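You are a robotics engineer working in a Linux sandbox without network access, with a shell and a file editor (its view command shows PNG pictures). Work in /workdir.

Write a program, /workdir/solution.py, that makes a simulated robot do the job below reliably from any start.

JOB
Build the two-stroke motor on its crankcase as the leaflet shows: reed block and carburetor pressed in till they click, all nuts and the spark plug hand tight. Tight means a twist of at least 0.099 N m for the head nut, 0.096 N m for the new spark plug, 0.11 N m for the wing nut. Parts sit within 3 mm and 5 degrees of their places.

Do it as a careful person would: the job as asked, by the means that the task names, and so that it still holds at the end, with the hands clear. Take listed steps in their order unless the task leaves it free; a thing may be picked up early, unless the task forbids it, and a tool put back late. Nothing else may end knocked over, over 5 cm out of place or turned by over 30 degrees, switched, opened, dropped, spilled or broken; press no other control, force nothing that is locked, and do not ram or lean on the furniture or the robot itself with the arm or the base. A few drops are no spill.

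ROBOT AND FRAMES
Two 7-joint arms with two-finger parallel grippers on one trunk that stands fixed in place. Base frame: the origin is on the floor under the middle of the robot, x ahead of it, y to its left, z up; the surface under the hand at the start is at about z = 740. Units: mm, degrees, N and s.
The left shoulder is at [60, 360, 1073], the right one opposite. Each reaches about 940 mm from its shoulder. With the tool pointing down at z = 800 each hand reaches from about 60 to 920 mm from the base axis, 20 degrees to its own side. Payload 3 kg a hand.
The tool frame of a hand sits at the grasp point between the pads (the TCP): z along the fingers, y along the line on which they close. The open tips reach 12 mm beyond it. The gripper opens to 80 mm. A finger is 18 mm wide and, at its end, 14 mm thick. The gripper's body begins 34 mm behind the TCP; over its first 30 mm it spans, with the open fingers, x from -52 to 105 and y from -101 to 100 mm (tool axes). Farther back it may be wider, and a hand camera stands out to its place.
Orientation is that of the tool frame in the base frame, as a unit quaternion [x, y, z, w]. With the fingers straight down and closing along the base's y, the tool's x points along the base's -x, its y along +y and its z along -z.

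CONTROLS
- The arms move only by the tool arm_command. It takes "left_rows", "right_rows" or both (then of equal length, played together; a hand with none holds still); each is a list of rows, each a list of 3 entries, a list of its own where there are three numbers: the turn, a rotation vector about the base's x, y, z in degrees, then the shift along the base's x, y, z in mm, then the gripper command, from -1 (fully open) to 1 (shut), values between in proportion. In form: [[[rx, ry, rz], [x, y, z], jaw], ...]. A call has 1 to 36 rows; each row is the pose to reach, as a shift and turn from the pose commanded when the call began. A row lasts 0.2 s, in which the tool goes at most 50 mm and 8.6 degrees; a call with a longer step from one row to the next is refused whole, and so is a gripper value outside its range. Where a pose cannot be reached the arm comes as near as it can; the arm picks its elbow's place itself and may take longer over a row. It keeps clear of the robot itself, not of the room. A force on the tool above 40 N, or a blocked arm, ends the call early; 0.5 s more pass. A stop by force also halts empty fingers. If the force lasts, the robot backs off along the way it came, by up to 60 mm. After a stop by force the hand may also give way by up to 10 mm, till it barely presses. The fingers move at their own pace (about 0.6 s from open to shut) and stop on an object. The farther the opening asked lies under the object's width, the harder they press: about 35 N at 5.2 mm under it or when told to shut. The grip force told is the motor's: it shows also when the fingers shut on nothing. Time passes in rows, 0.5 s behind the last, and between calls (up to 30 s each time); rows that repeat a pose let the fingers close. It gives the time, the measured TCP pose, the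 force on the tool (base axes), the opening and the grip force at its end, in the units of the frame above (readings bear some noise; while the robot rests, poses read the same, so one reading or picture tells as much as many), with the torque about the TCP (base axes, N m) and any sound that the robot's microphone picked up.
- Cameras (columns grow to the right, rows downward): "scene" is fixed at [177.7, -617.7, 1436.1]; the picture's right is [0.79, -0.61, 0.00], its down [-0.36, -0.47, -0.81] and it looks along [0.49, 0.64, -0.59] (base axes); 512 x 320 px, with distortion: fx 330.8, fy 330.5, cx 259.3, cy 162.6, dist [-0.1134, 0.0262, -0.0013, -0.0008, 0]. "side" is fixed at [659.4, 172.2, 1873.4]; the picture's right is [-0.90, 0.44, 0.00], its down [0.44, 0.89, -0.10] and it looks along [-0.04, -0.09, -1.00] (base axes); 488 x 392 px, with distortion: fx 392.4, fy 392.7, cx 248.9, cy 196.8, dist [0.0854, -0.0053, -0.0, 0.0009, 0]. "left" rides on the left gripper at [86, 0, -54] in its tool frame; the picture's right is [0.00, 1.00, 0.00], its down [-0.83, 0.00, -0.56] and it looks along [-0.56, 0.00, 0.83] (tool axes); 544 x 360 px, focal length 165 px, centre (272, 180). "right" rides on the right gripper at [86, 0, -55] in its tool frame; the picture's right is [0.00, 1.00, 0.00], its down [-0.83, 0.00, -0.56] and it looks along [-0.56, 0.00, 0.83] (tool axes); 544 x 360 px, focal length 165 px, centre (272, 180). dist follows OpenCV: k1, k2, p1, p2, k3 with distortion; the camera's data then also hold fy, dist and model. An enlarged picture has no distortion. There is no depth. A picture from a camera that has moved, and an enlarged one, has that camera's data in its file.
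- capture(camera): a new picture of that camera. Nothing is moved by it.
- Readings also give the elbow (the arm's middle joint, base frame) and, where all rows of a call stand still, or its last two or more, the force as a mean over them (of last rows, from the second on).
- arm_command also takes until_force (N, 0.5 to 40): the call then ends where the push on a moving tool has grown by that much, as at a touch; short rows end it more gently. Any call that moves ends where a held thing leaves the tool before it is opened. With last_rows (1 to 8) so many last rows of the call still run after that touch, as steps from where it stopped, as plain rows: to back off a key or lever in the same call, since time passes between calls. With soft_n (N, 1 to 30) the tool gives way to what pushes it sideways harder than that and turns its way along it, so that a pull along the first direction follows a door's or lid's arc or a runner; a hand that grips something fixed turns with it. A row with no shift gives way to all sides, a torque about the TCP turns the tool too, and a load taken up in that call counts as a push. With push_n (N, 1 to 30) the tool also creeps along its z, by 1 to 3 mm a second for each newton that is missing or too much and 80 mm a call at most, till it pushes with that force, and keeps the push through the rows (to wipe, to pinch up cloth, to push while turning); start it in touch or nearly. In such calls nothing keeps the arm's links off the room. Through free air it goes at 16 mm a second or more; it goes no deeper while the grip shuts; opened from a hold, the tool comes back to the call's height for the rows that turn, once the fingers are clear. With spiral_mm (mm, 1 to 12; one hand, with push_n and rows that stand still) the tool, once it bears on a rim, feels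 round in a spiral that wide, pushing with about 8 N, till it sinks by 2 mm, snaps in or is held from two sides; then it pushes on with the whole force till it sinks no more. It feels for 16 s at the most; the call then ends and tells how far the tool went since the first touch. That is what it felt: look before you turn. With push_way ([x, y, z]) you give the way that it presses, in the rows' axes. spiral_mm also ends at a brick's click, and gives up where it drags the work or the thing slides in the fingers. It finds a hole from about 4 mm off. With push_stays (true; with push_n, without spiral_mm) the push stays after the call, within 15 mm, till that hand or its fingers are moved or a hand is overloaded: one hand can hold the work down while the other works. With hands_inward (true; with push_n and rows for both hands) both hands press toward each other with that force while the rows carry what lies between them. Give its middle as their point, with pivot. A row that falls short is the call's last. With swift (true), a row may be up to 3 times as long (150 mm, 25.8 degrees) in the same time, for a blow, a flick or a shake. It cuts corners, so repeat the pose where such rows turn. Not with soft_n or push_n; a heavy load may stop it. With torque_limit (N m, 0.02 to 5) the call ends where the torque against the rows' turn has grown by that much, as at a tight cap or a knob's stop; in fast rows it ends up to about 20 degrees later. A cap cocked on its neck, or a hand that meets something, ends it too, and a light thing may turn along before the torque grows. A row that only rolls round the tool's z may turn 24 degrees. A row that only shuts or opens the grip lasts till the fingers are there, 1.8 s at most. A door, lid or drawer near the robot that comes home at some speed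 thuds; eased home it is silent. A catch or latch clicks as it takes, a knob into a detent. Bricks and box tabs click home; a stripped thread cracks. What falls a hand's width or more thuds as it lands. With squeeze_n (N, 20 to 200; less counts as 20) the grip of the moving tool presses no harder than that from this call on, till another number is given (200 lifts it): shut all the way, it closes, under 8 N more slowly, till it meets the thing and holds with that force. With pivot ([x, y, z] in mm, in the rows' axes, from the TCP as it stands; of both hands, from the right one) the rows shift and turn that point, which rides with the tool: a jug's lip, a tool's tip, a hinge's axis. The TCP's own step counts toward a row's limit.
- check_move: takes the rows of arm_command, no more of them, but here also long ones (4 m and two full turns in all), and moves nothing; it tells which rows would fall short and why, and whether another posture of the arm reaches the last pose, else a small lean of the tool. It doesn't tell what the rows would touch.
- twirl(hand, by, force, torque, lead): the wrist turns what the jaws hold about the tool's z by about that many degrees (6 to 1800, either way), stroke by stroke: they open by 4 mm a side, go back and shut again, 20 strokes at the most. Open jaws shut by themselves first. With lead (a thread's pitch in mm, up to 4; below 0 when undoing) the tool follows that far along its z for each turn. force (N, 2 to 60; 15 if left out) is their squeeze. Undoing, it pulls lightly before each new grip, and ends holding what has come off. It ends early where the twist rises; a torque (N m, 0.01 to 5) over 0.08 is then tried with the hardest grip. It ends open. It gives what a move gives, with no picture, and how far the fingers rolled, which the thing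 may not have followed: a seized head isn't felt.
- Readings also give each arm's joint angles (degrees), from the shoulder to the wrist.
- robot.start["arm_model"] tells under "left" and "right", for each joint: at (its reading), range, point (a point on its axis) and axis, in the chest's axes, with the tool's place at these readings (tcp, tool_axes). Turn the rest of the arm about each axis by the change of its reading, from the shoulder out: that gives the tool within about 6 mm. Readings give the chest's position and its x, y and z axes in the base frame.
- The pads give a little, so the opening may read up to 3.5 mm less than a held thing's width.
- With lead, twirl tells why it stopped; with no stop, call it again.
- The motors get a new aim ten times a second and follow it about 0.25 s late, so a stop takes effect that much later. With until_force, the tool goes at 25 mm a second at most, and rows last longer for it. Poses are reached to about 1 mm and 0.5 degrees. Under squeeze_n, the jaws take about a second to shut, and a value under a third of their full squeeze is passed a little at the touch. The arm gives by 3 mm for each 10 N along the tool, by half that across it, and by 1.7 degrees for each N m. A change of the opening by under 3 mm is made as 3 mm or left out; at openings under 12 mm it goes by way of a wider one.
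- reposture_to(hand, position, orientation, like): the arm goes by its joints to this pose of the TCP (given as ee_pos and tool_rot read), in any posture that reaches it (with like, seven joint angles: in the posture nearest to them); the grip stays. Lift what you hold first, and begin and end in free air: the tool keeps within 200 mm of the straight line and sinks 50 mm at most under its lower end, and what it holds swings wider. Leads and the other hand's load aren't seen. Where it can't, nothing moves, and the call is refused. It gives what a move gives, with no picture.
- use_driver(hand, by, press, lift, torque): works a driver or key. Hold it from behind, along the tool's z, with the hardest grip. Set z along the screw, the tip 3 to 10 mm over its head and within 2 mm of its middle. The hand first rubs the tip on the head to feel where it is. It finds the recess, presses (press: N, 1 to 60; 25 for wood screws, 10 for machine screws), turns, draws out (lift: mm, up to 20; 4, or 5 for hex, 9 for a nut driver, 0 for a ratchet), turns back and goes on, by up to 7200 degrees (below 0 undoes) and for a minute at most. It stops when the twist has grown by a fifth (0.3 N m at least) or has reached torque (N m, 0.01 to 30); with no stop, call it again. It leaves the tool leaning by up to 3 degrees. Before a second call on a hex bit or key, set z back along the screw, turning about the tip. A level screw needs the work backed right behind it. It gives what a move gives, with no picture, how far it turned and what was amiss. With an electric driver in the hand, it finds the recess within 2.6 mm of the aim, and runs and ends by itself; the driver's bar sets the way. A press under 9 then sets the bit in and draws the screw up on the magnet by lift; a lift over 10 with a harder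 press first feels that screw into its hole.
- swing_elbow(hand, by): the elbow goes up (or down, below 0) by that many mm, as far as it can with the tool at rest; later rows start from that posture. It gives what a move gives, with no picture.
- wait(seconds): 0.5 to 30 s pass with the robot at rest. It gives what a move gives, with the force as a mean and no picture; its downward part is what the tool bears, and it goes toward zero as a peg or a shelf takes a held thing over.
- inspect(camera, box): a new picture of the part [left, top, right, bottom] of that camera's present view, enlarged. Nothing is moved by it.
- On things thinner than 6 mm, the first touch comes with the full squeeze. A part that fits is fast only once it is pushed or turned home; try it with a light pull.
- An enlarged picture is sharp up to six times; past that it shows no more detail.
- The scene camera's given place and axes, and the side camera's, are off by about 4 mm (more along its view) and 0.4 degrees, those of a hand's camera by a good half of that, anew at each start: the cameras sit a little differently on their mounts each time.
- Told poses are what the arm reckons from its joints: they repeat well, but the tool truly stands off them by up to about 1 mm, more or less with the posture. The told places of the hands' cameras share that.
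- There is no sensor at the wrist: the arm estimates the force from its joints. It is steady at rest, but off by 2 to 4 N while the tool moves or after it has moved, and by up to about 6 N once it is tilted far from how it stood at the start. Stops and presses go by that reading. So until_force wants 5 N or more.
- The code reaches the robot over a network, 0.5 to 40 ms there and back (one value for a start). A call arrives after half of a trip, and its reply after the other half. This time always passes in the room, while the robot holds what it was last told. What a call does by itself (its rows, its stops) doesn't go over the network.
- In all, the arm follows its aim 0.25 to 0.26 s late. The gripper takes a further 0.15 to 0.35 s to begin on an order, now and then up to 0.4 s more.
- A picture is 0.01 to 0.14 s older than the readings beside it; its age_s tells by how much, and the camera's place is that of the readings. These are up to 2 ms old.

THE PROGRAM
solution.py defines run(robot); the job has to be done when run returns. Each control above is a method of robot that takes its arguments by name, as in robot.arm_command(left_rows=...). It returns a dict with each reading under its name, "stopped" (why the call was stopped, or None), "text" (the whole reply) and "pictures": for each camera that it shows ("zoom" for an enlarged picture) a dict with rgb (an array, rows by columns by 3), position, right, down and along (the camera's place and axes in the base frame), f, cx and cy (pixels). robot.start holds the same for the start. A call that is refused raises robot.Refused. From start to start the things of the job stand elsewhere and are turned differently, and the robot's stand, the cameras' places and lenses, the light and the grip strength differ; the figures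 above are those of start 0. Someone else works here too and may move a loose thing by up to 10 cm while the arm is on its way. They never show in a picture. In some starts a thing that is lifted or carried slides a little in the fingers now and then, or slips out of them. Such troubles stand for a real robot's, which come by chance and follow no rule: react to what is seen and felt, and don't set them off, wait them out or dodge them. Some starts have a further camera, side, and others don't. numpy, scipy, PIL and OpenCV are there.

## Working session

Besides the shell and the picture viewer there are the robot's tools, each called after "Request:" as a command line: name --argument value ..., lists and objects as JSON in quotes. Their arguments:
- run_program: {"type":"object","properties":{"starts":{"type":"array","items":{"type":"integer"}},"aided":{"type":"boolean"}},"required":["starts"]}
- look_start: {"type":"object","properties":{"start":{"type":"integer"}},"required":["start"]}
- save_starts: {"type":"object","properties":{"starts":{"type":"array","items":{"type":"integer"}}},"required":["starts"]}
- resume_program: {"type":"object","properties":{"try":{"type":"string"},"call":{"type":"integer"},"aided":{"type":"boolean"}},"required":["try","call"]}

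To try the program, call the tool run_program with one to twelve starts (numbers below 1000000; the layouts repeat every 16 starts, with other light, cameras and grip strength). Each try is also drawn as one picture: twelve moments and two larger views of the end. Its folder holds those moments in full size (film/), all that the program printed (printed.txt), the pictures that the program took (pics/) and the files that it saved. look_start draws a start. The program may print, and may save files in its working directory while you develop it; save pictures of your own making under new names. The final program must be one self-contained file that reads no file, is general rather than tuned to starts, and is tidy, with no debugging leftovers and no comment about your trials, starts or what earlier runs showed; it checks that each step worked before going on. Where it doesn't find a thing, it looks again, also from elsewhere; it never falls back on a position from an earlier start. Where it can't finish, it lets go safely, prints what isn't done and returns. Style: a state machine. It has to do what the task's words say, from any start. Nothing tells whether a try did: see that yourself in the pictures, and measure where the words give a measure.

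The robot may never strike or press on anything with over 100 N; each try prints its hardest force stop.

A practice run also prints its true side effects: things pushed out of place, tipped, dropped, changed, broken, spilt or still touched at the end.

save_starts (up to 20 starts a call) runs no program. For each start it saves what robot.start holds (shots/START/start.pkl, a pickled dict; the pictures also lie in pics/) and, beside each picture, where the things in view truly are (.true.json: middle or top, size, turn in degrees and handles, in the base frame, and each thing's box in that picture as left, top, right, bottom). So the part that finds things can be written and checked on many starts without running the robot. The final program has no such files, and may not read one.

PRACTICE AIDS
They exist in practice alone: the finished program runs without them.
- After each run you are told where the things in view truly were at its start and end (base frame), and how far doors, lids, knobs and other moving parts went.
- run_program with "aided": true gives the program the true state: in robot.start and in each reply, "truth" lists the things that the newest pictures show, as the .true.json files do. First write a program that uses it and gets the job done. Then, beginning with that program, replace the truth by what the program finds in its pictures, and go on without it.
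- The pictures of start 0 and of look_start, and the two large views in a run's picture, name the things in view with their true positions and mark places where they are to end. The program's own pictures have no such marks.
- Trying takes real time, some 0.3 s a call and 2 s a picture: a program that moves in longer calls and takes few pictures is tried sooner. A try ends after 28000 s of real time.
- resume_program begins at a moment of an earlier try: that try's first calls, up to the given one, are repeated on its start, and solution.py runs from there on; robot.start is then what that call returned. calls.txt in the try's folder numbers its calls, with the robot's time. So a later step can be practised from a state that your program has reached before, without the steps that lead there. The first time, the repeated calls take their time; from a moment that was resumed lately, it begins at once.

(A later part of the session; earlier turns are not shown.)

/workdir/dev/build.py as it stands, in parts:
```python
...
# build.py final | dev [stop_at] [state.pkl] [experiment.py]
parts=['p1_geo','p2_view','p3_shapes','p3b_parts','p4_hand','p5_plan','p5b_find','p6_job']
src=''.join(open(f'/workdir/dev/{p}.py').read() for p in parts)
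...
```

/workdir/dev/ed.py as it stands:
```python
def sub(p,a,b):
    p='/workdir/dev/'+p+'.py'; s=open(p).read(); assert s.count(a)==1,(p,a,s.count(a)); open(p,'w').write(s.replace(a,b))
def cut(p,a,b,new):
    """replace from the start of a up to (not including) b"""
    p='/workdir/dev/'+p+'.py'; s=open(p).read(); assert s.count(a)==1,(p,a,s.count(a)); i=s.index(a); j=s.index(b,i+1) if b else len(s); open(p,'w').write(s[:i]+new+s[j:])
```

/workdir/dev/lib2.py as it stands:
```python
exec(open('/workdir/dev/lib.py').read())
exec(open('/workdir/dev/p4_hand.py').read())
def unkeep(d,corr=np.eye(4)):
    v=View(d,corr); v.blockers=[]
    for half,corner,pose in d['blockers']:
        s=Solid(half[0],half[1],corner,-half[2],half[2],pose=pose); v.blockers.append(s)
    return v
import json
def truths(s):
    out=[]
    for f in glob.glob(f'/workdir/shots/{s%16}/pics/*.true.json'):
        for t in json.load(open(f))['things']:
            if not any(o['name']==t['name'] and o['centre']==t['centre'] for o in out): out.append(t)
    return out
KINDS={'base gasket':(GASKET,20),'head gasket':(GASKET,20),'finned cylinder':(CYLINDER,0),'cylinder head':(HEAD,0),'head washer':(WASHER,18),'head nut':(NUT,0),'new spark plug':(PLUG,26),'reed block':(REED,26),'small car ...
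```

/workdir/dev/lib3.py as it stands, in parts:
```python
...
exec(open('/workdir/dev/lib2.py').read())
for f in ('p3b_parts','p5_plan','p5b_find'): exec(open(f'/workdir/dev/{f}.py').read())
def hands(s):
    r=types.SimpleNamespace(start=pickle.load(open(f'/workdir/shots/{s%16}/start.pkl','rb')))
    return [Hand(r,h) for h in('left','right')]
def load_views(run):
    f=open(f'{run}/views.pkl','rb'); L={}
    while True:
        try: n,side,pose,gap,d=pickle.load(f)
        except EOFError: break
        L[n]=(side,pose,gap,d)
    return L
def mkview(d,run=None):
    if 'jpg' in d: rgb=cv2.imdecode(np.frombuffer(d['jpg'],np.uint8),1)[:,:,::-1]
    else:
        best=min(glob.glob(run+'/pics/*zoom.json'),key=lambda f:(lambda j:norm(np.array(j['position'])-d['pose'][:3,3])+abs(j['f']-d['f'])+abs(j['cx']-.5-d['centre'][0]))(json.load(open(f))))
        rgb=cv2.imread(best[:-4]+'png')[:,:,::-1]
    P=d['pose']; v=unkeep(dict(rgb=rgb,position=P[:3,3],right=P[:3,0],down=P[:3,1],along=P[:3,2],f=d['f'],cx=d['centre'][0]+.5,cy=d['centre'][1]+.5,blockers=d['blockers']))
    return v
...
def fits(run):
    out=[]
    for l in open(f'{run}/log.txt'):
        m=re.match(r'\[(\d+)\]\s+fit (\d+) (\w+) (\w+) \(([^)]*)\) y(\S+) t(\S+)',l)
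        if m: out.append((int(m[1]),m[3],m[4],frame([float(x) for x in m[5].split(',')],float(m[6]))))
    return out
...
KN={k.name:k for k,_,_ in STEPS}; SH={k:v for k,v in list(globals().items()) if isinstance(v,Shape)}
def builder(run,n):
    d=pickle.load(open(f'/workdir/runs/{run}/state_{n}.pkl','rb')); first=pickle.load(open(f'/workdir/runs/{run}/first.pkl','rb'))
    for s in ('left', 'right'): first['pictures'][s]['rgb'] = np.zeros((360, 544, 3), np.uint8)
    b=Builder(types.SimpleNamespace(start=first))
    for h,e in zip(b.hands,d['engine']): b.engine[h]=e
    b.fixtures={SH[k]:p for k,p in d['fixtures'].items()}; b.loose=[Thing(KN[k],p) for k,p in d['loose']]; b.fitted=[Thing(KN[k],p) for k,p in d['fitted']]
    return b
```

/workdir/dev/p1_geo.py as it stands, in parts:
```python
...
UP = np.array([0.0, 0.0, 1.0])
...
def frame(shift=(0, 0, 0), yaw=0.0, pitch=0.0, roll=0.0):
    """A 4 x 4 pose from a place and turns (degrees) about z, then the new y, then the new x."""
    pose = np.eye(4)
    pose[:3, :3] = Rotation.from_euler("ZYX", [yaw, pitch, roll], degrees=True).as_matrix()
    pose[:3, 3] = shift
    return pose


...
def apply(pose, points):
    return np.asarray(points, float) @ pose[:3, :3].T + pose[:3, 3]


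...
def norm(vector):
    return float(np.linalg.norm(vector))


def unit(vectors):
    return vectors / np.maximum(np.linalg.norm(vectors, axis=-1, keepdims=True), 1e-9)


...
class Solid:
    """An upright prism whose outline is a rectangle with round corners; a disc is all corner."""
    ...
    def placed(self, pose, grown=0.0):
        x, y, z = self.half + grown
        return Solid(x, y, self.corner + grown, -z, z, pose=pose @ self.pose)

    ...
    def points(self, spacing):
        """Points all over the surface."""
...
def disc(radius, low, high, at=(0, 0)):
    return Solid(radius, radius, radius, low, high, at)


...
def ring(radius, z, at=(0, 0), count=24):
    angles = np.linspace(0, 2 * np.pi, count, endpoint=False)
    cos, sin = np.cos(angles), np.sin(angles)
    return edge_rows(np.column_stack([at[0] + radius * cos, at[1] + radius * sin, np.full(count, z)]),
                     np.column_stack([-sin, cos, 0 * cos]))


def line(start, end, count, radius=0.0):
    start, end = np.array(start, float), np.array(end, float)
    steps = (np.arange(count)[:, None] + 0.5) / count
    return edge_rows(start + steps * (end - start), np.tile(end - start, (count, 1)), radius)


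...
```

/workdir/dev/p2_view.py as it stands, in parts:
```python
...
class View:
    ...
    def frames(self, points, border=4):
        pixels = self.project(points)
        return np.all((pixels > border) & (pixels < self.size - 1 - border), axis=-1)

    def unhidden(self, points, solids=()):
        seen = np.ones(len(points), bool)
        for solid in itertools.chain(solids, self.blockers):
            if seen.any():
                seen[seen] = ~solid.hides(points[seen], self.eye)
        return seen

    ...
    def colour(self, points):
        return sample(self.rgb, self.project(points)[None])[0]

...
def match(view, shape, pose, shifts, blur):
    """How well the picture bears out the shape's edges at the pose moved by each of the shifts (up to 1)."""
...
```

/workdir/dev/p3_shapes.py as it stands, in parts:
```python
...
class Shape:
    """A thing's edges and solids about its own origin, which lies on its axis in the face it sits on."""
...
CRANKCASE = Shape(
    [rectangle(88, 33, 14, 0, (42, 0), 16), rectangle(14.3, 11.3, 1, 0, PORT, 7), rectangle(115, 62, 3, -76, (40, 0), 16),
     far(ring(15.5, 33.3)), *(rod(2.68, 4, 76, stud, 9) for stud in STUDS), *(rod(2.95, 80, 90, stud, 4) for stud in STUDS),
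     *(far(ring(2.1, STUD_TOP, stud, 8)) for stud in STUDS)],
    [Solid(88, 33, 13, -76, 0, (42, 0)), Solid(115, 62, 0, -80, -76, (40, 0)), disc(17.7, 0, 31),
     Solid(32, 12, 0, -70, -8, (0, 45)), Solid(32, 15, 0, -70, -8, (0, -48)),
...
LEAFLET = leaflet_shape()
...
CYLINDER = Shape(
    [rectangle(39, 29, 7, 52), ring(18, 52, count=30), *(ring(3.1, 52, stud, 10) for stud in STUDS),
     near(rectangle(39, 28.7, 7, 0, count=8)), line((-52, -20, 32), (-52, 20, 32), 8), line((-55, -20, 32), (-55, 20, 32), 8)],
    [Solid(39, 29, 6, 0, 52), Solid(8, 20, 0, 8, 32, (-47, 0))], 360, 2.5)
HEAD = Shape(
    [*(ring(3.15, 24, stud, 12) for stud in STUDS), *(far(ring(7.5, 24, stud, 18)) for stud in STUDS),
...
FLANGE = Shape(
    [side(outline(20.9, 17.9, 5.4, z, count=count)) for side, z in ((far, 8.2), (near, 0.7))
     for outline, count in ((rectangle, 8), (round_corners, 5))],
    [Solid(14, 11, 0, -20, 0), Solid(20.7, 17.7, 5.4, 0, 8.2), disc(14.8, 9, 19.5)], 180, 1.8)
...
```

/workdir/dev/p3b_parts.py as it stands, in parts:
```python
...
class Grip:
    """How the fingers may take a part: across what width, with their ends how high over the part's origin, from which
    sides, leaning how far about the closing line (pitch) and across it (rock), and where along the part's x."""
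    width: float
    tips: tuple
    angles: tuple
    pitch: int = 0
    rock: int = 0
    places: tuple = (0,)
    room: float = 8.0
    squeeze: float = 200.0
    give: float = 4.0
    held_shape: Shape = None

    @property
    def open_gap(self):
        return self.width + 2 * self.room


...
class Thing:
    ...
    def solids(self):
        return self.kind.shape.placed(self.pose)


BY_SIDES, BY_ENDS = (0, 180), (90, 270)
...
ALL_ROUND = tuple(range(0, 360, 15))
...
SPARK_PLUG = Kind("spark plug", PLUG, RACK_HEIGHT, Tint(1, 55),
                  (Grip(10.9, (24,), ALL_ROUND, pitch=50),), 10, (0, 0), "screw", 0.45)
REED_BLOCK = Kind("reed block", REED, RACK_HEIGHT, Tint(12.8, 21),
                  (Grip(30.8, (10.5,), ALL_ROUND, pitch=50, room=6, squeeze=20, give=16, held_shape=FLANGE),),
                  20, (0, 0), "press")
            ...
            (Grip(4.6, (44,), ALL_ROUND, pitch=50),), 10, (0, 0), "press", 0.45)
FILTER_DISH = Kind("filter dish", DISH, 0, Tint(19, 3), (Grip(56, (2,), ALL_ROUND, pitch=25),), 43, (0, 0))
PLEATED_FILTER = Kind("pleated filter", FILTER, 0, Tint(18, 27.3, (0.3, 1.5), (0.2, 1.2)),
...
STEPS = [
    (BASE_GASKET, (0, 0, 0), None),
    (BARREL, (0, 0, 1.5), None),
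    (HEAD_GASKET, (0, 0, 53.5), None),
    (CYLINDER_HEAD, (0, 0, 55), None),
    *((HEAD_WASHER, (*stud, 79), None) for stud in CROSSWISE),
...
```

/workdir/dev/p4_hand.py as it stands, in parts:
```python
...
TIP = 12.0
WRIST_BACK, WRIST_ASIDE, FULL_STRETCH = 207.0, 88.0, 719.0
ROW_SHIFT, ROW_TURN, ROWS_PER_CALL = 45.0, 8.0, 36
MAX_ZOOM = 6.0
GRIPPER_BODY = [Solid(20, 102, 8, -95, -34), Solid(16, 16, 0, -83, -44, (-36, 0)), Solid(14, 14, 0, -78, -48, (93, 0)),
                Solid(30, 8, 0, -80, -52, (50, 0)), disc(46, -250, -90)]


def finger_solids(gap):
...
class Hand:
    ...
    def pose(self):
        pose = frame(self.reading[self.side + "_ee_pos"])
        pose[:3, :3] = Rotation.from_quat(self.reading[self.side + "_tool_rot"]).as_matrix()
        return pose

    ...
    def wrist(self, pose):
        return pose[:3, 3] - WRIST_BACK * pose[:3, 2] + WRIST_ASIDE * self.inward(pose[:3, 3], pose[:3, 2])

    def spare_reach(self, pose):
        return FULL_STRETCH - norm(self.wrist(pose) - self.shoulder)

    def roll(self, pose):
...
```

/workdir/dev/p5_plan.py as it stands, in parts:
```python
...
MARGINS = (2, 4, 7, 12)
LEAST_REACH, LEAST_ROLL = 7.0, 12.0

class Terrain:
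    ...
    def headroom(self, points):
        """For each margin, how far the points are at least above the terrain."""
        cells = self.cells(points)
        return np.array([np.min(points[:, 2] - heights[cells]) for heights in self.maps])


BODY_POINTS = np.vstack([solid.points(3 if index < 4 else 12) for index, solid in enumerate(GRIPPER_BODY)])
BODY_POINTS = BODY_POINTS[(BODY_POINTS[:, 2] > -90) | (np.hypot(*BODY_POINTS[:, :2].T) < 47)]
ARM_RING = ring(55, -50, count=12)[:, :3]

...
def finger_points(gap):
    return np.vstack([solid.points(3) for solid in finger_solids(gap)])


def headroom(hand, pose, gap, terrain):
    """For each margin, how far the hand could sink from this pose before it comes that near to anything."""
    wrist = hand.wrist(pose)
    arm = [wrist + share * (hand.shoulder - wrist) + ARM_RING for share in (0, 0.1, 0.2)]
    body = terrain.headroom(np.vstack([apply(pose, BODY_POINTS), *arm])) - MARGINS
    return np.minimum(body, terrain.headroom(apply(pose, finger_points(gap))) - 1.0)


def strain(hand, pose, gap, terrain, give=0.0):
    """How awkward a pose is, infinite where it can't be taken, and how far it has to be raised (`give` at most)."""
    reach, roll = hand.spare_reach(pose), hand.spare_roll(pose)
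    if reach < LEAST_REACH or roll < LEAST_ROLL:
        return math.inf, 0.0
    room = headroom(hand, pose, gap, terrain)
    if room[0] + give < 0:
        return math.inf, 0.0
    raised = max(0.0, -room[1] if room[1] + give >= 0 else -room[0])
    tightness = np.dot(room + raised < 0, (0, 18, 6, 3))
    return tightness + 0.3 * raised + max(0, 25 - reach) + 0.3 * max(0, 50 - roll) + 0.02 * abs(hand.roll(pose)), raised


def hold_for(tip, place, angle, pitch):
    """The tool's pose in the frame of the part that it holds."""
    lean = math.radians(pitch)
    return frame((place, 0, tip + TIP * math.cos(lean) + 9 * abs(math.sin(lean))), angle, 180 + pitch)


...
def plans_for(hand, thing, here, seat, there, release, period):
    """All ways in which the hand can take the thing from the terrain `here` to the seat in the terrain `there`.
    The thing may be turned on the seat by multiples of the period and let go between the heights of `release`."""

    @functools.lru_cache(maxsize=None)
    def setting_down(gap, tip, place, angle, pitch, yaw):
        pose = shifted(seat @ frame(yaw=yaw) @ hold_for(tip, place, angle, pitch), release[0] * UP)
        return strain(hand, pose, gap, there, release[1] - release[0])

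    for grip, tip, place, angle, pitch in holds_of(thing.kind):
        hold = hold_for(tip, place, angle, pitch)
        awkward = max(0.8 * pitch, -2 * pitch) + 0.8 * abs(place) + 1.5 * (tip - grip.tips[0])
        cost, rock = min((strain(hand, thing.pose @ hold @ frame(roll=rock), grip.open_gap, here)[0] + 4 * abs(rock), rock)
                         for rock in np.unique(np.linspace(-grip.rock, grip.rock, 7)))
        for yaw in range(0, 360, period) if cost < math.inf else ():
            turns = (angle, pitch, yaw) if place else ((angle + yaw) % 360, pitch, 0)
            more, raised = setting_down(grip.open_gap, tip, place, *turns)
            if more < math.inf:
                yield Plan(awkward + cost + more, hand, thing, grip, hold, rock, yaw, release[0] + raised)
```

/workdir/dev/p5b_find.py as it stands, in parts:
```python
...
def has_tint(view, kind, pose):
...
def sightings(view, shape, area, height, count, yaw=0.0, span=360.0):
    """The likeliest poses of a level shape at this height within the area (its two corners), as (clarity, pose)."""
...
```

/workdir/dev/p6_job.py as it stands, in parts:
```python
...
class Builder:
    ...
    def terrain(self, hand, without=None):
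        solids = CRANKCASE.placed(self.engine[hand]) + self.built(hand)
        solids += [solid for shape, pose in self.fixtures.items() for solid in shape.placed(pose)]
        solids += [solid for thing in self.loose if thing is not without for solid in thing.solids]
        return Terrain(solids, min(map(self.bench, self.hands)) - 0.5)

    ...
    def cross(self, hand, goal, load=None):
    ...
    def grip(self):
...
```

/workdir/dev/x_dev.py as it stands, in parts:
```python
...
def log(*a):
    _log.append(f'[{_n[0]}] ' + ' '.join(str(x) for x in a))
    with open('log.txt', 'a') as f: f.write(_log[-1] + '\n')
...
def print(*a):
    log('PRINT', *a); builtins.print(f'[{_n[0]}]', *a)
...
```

```bash
cd /workdir; cat > dev/st.py <<'E'
import re,glob,sys,numpy as np,collections
V=collections.defaultdict(list);A=collections.defaultdict(list);G=collections.defaultdict(list);H=collections.defaultdict(list);S=collections.defaultdict(list)
for f in sorted(glob.glob(f'/workdir/runs/{sys.argv[1]}*/log.txt')):
    cur=''
    for l in open(f):
        m=re.match(r'\[\d+\] CHOOSE (.*) \d+$',l)
        if m: cur=m[1]
        m=re.match(r'\[(\d+)\]\s+NOTE verify \[(.*?)\] \[(.*?)\] (\S+)',l)
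        if m: V[cur].append([*map(float,m[2].split()),*map(float,m[3].split()),float(m[4])])
        m=re.match(r'\[\d+\]\s+fit \d+ (approach|grip|study_hold) .*\[(\S+)\]$',l)
        if m: {'approach':A,'grip':G,'study_hold':H}[m[1]][cur].append(float(m[2]))
        m=re.match(r'\[\d+\]\s+NOTE screwed to (\S+)',l)
        if m: last=float(m[1])
        if re.match(r'\[\d+\] RELEASE (head nut|spark)',l): S[cur].append(last)
for k,v in V.items():
    v=np.array(v); print(f'{k:14s} n{len(v)} dz {v[:,2].min():.1f}..{v[:,2].max():.1f} tilt {np.abs(v[:,3:5]).max():.1f} clear {v[:,6].min():.2f}..{v[:,6].max():.2f} | app {min(A[k]):.2f} grip {min(G[k]):.2f} hold {min(H[k]):.2f}', (min(S[k]),max(S[k])) if S[k] else '')
E
python dev/st.py 036; grep -h "spiral to" runs/036*/log.txt | wc -l;  grep -h -B3 "spiral to" runs/036*/log.txt | grep NOTE | cut -c1-100
```

```text
base gasket    n8 dz -0.6..0.9 tilt 0.6 clear 0.59..0.71 | app 0.75 grip 0.73 hold 0.67 
cylinder       n8 dz -0.6..0.5 tilt 0.5 clear 0.57..0.73 | app 0.71 grip 0.53 hold 0.54 
head gasket    n8 dz -0.2..0.8 tilt 0.6 clear 0.72..0.76 | app 0.74 grip 0.70 hold 0.70 
cylinder head  n8 dz -0.5..0.8 tilt 0.8 clear 0.51..0.57 | app 0.14 grip 0.50 hold 0.50 
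washer         n32 dz -1.2..0.7 tilt 0.5 clear 0.59..0.79 | app 0.76 grip 0.59 hold 0.51 
head nut       n32 dz -1.0..0.6 tilt 0.7 clear 0.61..0.84 | app 0.72 grip 0.70 hold 0.41 (-2.4, 6.68)
spark plug     n8 dz -0.7..0.8 tilt 0.4 clear 0.57..0.66 | app 0.59 grip 0.62 hold 0.52 (-0.78, 2.47)
reed block     n7 dz -0.1..1.1 tilt 0.6 clear 0.59..0.68 | app 0.61 grip 0.41 hold 0.00 
carburetor     n7 dz 0.1..0.7 tilt 0.3 clear 0.71..0.76 | app 0.72 grip 0.68 hold 0.59 
filter dish    n6 dz -1.0..0.7 tilt 1.0 clear 0.71..0.76 | app 0.61 grip 0.78 hold 0.62 
pleated filter n6 dz -0.1..1.3 tilt 0.5 clear 0.81..0.83 | app 0.81 grip 0.75 hold 0.66 
filter cover   n6 dz -0.8..-0.3 tilt 0.5 clear 0.74..0.78 | app 0.80 grip 0.72 hold 0.65 
wing nut       n2 dz -1.0..-0.2 tilt 0.7 clear 0.33..0.36 | app 0.52 grip 0.50 hold 0.41 
1
[235]   NOTE first down to 12.7 True
[236]   NOTE spiral to 7.8 [0.05 0.26]
```

```bash
cd /workdir; cat dev/ed.py dev/t8.py; cp -r dev /tmp/dev_backup_1; python - <<'E'
exec(open('/workdir/dev/ed.py').read())
sub('p4_hand','WRIST_BACK, WRIST_ASIDE, FULL_STRETCH = 207.0, 88.0, 719.0\n','WRIST_BACK, WRIST_ASIDE = 207.0, 88.0\nUPPER_ARM, FOREARM, FOREARM_KINK = 326.6, 392.8, math.radians(12.1)\n')
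sub('p4_hand','return FULL_STRETCH - norm(self.wrist(pose) - self.shoulder)\n','''return UPPER_ARM + FOREARM - norm(self.wrist(pose) - self.shoulder)

    def forearm(self, pose):
        """The forearm's frame at the wrist with the elbow up (z along it, y toward its side cover), and the wrist's bend."""
        out = frame(self.wrist(pose))
        way, axis = out[:3, 3] - self.shoulder, pose[:3, 2]
        dip = math.acos(min(1.0, (FOREARM ** 2 + way @ way - UPPER_ARM ** 2) / (2 * FOREARM * norm(way)))) + FOREARM_KINK
        across = unit(np.cross(UP, way))
        along = math.cos(dip) * unit(way) + math.sin(dip) * np.cross(across, unit(way))
        hinge = np.cross(along, axis)
        cover = -self.sign * unit(hinge)
        out[:3, :3] = np.column_stack([np.cross(cover, along), cover, along])
        return out, math.degrees(math.atan2(hinge @ across, along @ axis))
''')
sub('p4_hand','disc(46, -250, -90)]\n','disc(46, -250, -90)]\nFOREARM_BODY = [disc(54, -52, 130).placed(frame(roll=-90)), Solid(42, 42, 30, -230, 0, (0, 82))]\n')
sub('p5_plan','ARM_RING = ring(55, -50, count=12)[:, :3]','FOREARM_POINTS = np.vstack([solid.points(15) for solid in FOREARM_BODY])')
cut('p5_plan','    wrist = hand.wrist(pose)\n','\n\ndef strain','''    arm = terrain.headroom(apply(hand.forearm(pose)[0], FOREARM_POINTS))[-1] - 2 * np.array(MARGINS)
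    body = terrain.headroom(apply(pose, BODY_POINTS)) - MARGINS
    return np.min([arm, body, terrain.headroom(apply(pose, finger_points(gap))) - 1.0], axis=0)
''')
sub('p5_plan','if reach < LEAST_REACH or roll < LEAST_ROLL:','if reach < LEAST_REACH or roll < LEAST_ROLL or hand.forearm(pose)[1] < LEAST_BEND:')
sub('p5_plan','LEAST_REACH, LEAST_ROLL = 7.0, 12.0','LEAST_REACH, LEAST_ROLL, LEAST_BEND = 7.0, 12.0, 3.0')
sub('p3b_parts','Grip(10.9, (24,), ALL_ROUND, pitch=50)','Grip(10.9, (26.5,), ALL_ROUND, pitch=50)')
sub('p3b_parts','(Grip(30.8, (10.5,), ALL_ROUND, pitch=50, room=6, squeeze=20, give=16, held_shape=FLANGE),),','''(Grip(35.8, (1.5,), BY_SIDES, pitch=30, room=6), Grip(41.8, (1.5,), BY_ENDS, pitch=30, room=6),
                   Grip(30.8, (10.5,), ALL_ROUND, pitch=50, room=6, squeeze=20, give=16, held_shape=FLANGE, cost=40)),''')
sub('p3b_parts','    held_shape: Shape = None\n','    held_shape: Shape = None\n    cost: float = 0.0\n')
sub('p5_plan','awkward = max(','awkward = grip.cost + max(')
sub('p3_shapes','HEAD = Shape(','''EXHAUST = Shape(
    [*(line((x, -20, 32), (x, 20, 32), 10) for x in (-52, -55)), *(line((-40, y, 29), (-51, y, 29), 8) for y in (-13, 13)),
     *(line((-53.5, y, 9), (-53.5, y, 31), 6) for y in (-20, 20))],
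    CYLINDER.solids[:1], 360, 2.0, 1.0)
HEAD = Shape(''')
E
sed -n '/^def headroom/,/^def strain/p' dev/p5_plan.py
```

```text
def sub(p,a,b):
    p='/workdir/dev/'+p+'.py'; s=open(p).read(); assert s.count(a)==1,(p,a,s.count(a)); open(p,'w').write(s.replace(a,b))
def cut(p,a,b,new):
    """replace from the start of a up to (not including) b"""
    p='/workdir/dev/'+p+'.py'; s=open(p).read(); assert s.count(a)==1,(p,a,s.count(a)); i=s.index(a); j=s.index(b,i+1) if b else len(s); open(p,'w').write(s[:i]+new+s[j:])
exec(open('/workdir/dev/lib3.py').read())
KN={k.name:k for k,_,_ in STEPS}
for s in map(int,sys.argv[1:]):
    d=pickle.load(open(f'/workdir/dev/lay{s}.pkl','rb')); H=hands(s); E=d['E']; t=time.time()
    loose=[Thing(KN[n],p) for n,p in d['T']]; fitted=[]
    fix=CRANKCASE.placed(E)+LEAFLET.placed(d['L'])+BOARD.placed(d['B'])+RACK.placed(d['R'])
    o=[]
    for kind,at,guide in STEPS:
        seat=E@frame(at); sol=fix+[q for th in loose+fitted for q in th.solids]
        if kind.finish=='screw': seat=shifted(seat,kind.entry*UP)
        P=[]
        for th in loose:
            if th.kind is kind:
                here=Terrain(fix+[q for o_ in loose+fitted if o_ is not th for q in o_.solids],E[2,3]-80)
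                P+=[p for h in H for p in plans_for(h,th,here,seat,here,kind.release,kind.shape.period if kind.shape.period>60 else 15)]
        if P:
            p=min(P,key=lambda p:p.cost); th=p.thing
            o.append(f"{kind.name.split()[-1][:4]}:{p.hand.side[0]}{p.cost:.0f}"+(f"/p{tilt_of(p.hold@frame(pitch=180)):.0f}" if tilt_of(p.hold@frame(pitch=180))>1 else '')+(f"/r{p.rock:.0f}" if p.rock else '')+(f"/x{p.hold[0,3]:.0f}" if p.hold[0,3] else '')+(f"/d{p.release:.0f}" if p.release>kind.release[0] else ''))
        else:
            th=min((q for q in loose if q.kind is kind),key=lambda q:-q.pose[1,3]); o.append(kind.name.split()[-1][:4].upper()+'!')
        loose.remove(th); fitted.append(Thing(kind,E@frame(at)))
    print(s,round(time.time()-t),*o)
def headroom(hand, pose, gap, terrain):
    """For each margin, how far the hand could sink from this pose before it comes that near to anything."""
    arm = terrain.headroom(apply(hand.forearm(pose)[0], FOREARM_POINTS))[-1] - 2 * np.array(MARGINS)
    body = terrain.headroom(apply(pose, BODY_POINTS)) - MARGINS
    return np.min([arm, body, terrain.headroom(apply(pose, finger_points(gap))) - 1.0], axis=0)


def strain(hand, pose, gap, terrain, give=0.0):
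```

```bash
cd /workdir; (python dev/t8.py 0 1 2 3 4 5 6 7 > /tmp/o1 2>&1 &  python dev/t8.py 8 9 10 11 12 13 14 15 > /tmp/o2 2>&1; wait); cat /tmp/o1 /tmp/o2 | sed -E 's/ (wash|nut):[lr][0-9]{1,1}\b//g'
```

```text
0 14 gask:l27/d57 cyli:l18/d19 gask:l6 head:l17 wash:l14/d7 wash:l14/d7 wash:l14/d7 wash:l15/d7 NUT! plug:r54/p45 BLOC! carb:r29/p20 dish:r10 filt:r0 cove:r1
1 9 gask:l27/d58 cyli:l52/p5/x27/d17 gask:l6 head:l3 wash:l13/d7 wash:l14/d7 wash:l15/d7 wash:l15/d7 nut:l17 plug:r17/p15 bloc:r60/p20 carb:r24/p20 dish:r10 filt:r0 cove:r6
2 8 gask:l27/d58 cyli:l68/p5/r-5/d21 gask:l6 head:l27/p15 wash:l14/d7 wash:l14/d7 wash:l15/d7 wash:l15/d7 NUT! plug:r63/p45 bloc:r97/p25 carb:r15/p5 dish:r10 filt:r0 cove:r1
3 8 gask:l27/d58 cyli:l17/d19 gask:l6 head:l2 wash:l14/d7 wash:l14/d7 wash:l15/d7 wash:l15/d7 NUT! plug:r27/p25 bloc:r82/p15 carb:r17/p10 dish:r10 filt:r0 cove:r1
4 10 gask:l27/d58 cyli:l18/d20 gask:l6 head:l3 wash:l14/d7 wash:l14/d7 wash:l15/d7 wash:l15/d7 plug:r36/p35 bloc:r84/p15 carb:r14/p5 dish:r9 filt:r0 cove:r1
5 8 gask:r74/p15/d62 cyli:l85/p25/x27/d15 gask:r6 head:l90/p20/r-3 wash:r14/d7 wash:r14/d7 wash:r13/d7 wash:r19/d7 plug:r10/p5 bloc:r50/p30 carb:r47/p30 DISH! filt:r0 cove:r1
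6 9 gask:l27/d58 cyli:l21/d20 gask:l6 head:l52/r-8 wash:l13/d7 wash:l13/d7 wash:l14/d7 wash:l14/d7 nut:l16 plug:r34/p35 bloc:r89/p15 carb:r20/p15 dish:r10 filt:r0 cove:r1
7 9 gask:l27/d58 cyli:l21/d20 gask:l6 head:l16 wash:l13/d7 wash:l14/d7 wash:l14/d7 wash:l14/d7 NUT! NUT! plug:r21/p20 bloc:r66/p20 carb:r9/p5 dish:r43/p25 filt:r0 cove:r1
8 13 gask:l27/d58 cyli:l29/d20 gask:l6 head:l3 wash:l14/d7 wash:l14/d7 wash:l14/d7 wash:l15/d7 nut:l13 plug:r13/p10 bloc:r21 carb:r10/p5 dish:r10 filt:r0 cove:r1
9 9 gask:l27/d58 cyli:l23/d20 gask:l6 head:l6 plug:r25/p25 bloc:r84/p25 carb:r20/p15 dish:r10 filt:r0 cove:r1
10 9 gask:l27/d58 cyli:l21/d20 gask:l6 head:l3 NUT! plug:r24/p20 bloc:r73/p20 carb:r14/p10 dish:r10 filt:r0 cove:r1
11 8 gask:l27/d58 cyli:l66/r-5/d20 gask:l6 head:l18 NUT! NUT! plug:r29/p30 bloc:r71/p15 carb:r3 dish:r10 filt:r0 cove:r1
12 10 gask:l27/d58 cyli:l17/d20 gask:l6 head:l3 nut:l10 nut:l12 plug:r13/p10 bloc:r27 carb:r8/p5 dish:r11 filt:r0 cove:r1
13 9 gask:l27/d58 cyli:l22/d20 gask:l6 head:l3 nut:l17 plug:r40/p40 BLOC! carb:r82/p35 dish:r13 filt:r0 cove:r1
14 8 gask:l27/d58 cyli:l29/d20 gask:l6 head:l41/r-5 NUT! NUT! plug:r24/p20 bloc:r71/p20 carb:r13/p10 dish:r20 filt:r0 cove:r1
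15 9 gask:l27/d58 cyli:l22/d20 gask:l6 head:l12 nut:r29 plug:r21/p20 bloc:r62/p10 carb:r0 dish:r9 filt:r0 cove:r1
```

```bash
cd /workdir; python - <<'E'
exec(open('/workdir/dev/ed.py').read())
sub('p3b_parts','(Grip(56, (2,), ALL_ROUND, pitch=25),), 43','(Grip(56, (2,), ALL_ROUND, pitch=50),), 43')
E
python dev/t8.py 5 7 14 | grep -o "dish[^ ]*\|DISH!"; cat > /tmp/t.py <<'E'
exec(open('/workdir/dev/lib3.py').read())
b=builder('036_start5',407); h=b.hands[1]; th=[t for t in b.loose if t.kind is FILTER_DISH][0]; T=b.terrain(h,th)
g=th.pose@hold_for(2,0,150,10); print(headroom(h,g,72,T), T.headroom(apply(h.forearm(g)[0],FOREARM_POINTS)), h.forearm(g))
L=[]
for hh in b.hands:
  for a in range(0,360,15):
    for p in range(-50,51,5):
        g=th.pose@hold_for(2,0,a,p)
        if hh.spare_reach(g)>5: L.append((round(float(T.headroom(apply(hh.forearm(g)[0],FOREARM_POINTS))[-1])),hh.side,a,p,round(hh.forearm(g)[1]),round(hh.spare_reach(g)),headroom(hh,g,72,T).round()))
for x in sorted(L,key=lambda x:-x[0])[:8]: print(x)
E
python /tmp/t.py
```

```text
DISH!
dish:r43/p25
dish:r20
[-62.17 -66.17 -72.17 -82.17] [-37.43 -37.43 -37.44 -58.17] (array([[  -0.56,   -0.23,    0.79,  735.36],
       [  -0.23,    0.97,    0.11, -263.98],
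       [  -0.79,   -0.12,   -0.6 ,  947.09],
       [   0.  ,    0.  ,    0.  ,    1.  ]]), 45.49191246303714)
(90, 'right', 75, -40, 39, 28, array([ -86.,  -92.,  -99., -111.]))
(90, 'right', 255, 40, 39, 28, array([ -86.,  -92.,  -99., -111.]))
(82, 'right', 75, -45, 36, 28, array([ -84.,  -92., -104., -113.]))
(82, 'right', 255, 45, 36, 28, array([ -84.,  -92., -104., -113.]))
(77, 'right', 60, -45, 15, 56, array([-106., -108., -111., -124.]))
(77, 'right', 240, 45, 15, 56, array([-106., -108., -111., -124.]))
(68, 'right', 60, -50, 10, 57, array([-110., -112., -115., -128.]))
(68, 'right', 75, -50, 34, 28, array([ -63.,  -90., -100., -117.]))
```

```bash
cd /workdir; cat > /tmp/t.py <<'E'
exec(open('/workdir/dev/lib3.py').read())
import collections
R=collections.defaultdict(list)
for s in (1,2,3,5,8,10,11,13):
    run=f'/workdir/runs/036_start{s}'; L=load_views(run); F=[f for f in fits(run) if f[1]=='verify']
    for (n,_,_,p),(kind,_,_) in zip(F,STEPS):
        v=mkview(L[n][3]); t=kind.tint
        spots=apply(p,ring(t.radius,t.height)[:,:3]); spots=spots[v.frames(spots)&v.unhidden(spots)]
        r,g,b=np.median(np.log(v.colour(spots)+8),axis=0); R[kind.name].append((r-g,g-b,has_tint(v,kind,p)))
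for k,v in R.items():
    v=np.array(v); print(k,v[:,:2].min(0),v[:,:2].max(0),v[:,2].mean(),KN[k].tint.red,KN[k].tint.yellow)
o=[]
for s in range(16):
    H=hands(s); area=((560,-360),(920,360))
    c,p=max((x for h in H for x in sightings(h.first_view,CRANKCASE,area,820,2,-90,120)),key=lambda x:x[0])
    area=(p[:2,3]+(80,-120),p[:2,3]+(320,360))
    c2=max(x[0] for h in H for x in sightings(h.first_view,LEAFLET,area,740,2,-90,50)); o.append((round(c,2),round(c2,2)))
print(o)
E
python /tmp/t.py; grep -h "register" runs/036*/log.txt | grep -o "\[[0-9.]*\]$" | sort | head -3
```

```text
base gasket [-0.43  0.21] [-0.34  0.31] 1.0 (-1.5, -0.15) (-0.2, 0.8)
cylinder [ 0.   -0.01] [0.05 0.08] 1.0 (-0.25, 0.28) (-0.25, 0.28)
head gasket [0.31 0.32] [0.54 0.51] 1.0 (0.1, 1.0) (0.1, 1.0)
cylinder head [-0. -0.] [0.07 0.09] 1.0 (-0.25, 0.28) (-0.25, 0.28)
washer [0.2  0.65] [0.33 0.91] 1.0 (-0.2, 0.6) (0.25, 1.4)
head nut [-0.01 -0.04] [0.08 0.08] 1.0 (-0.25, 0.28) (-0.25, 0.28)
spark plug [-0.01 -0.03] [0.05 0.08] 1.0 (-0.25, 0.28) (-0.25, 0.28)
reed block [ 0.   -0.01] [0.12 0.09] 1.0 (-0.25, 0.28) (-0.25, 0.28)
carburetor [-0.01 -0.03] [0.07 0.09] 1.0 (-0.25, 0.28) (-0.25, 0.28)
filter dish [ 0.   -0.02] [0.08 0.12] 1.0 (-0.25, 0.28) (-0.25, 0.28)
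pleated filter [0.73 0.53] [0.84 0.73] 1.0 (0.3, 1.5) (0.2, 1.2)
filter cover [0.68 0.04] [1.05 0.11] 1.0 (0.3, 1.8) (-0.3, 0.3)
wing nut [0.04 0.02] [0.07 0.05] 1.0 (-0.25, 0.28) (-0.25, 0.28)
[(0.54, 0.6), (0.47, 0.48), (0.53, 0.49), (0.4, 0.58), (0.45, 0.47), (0.5, 0.53), (0.55, 0.52), (0.5, 0.63), (0.54, 0.47), (0.55, 0.34), (0.49, 0.63), (0.51, 0.59), (0.46, 0.59), (0.54, 0.54), (0.52, 0.59), (0.54, 0.59)]
[0.48]
[0.52]
[0.52]
```

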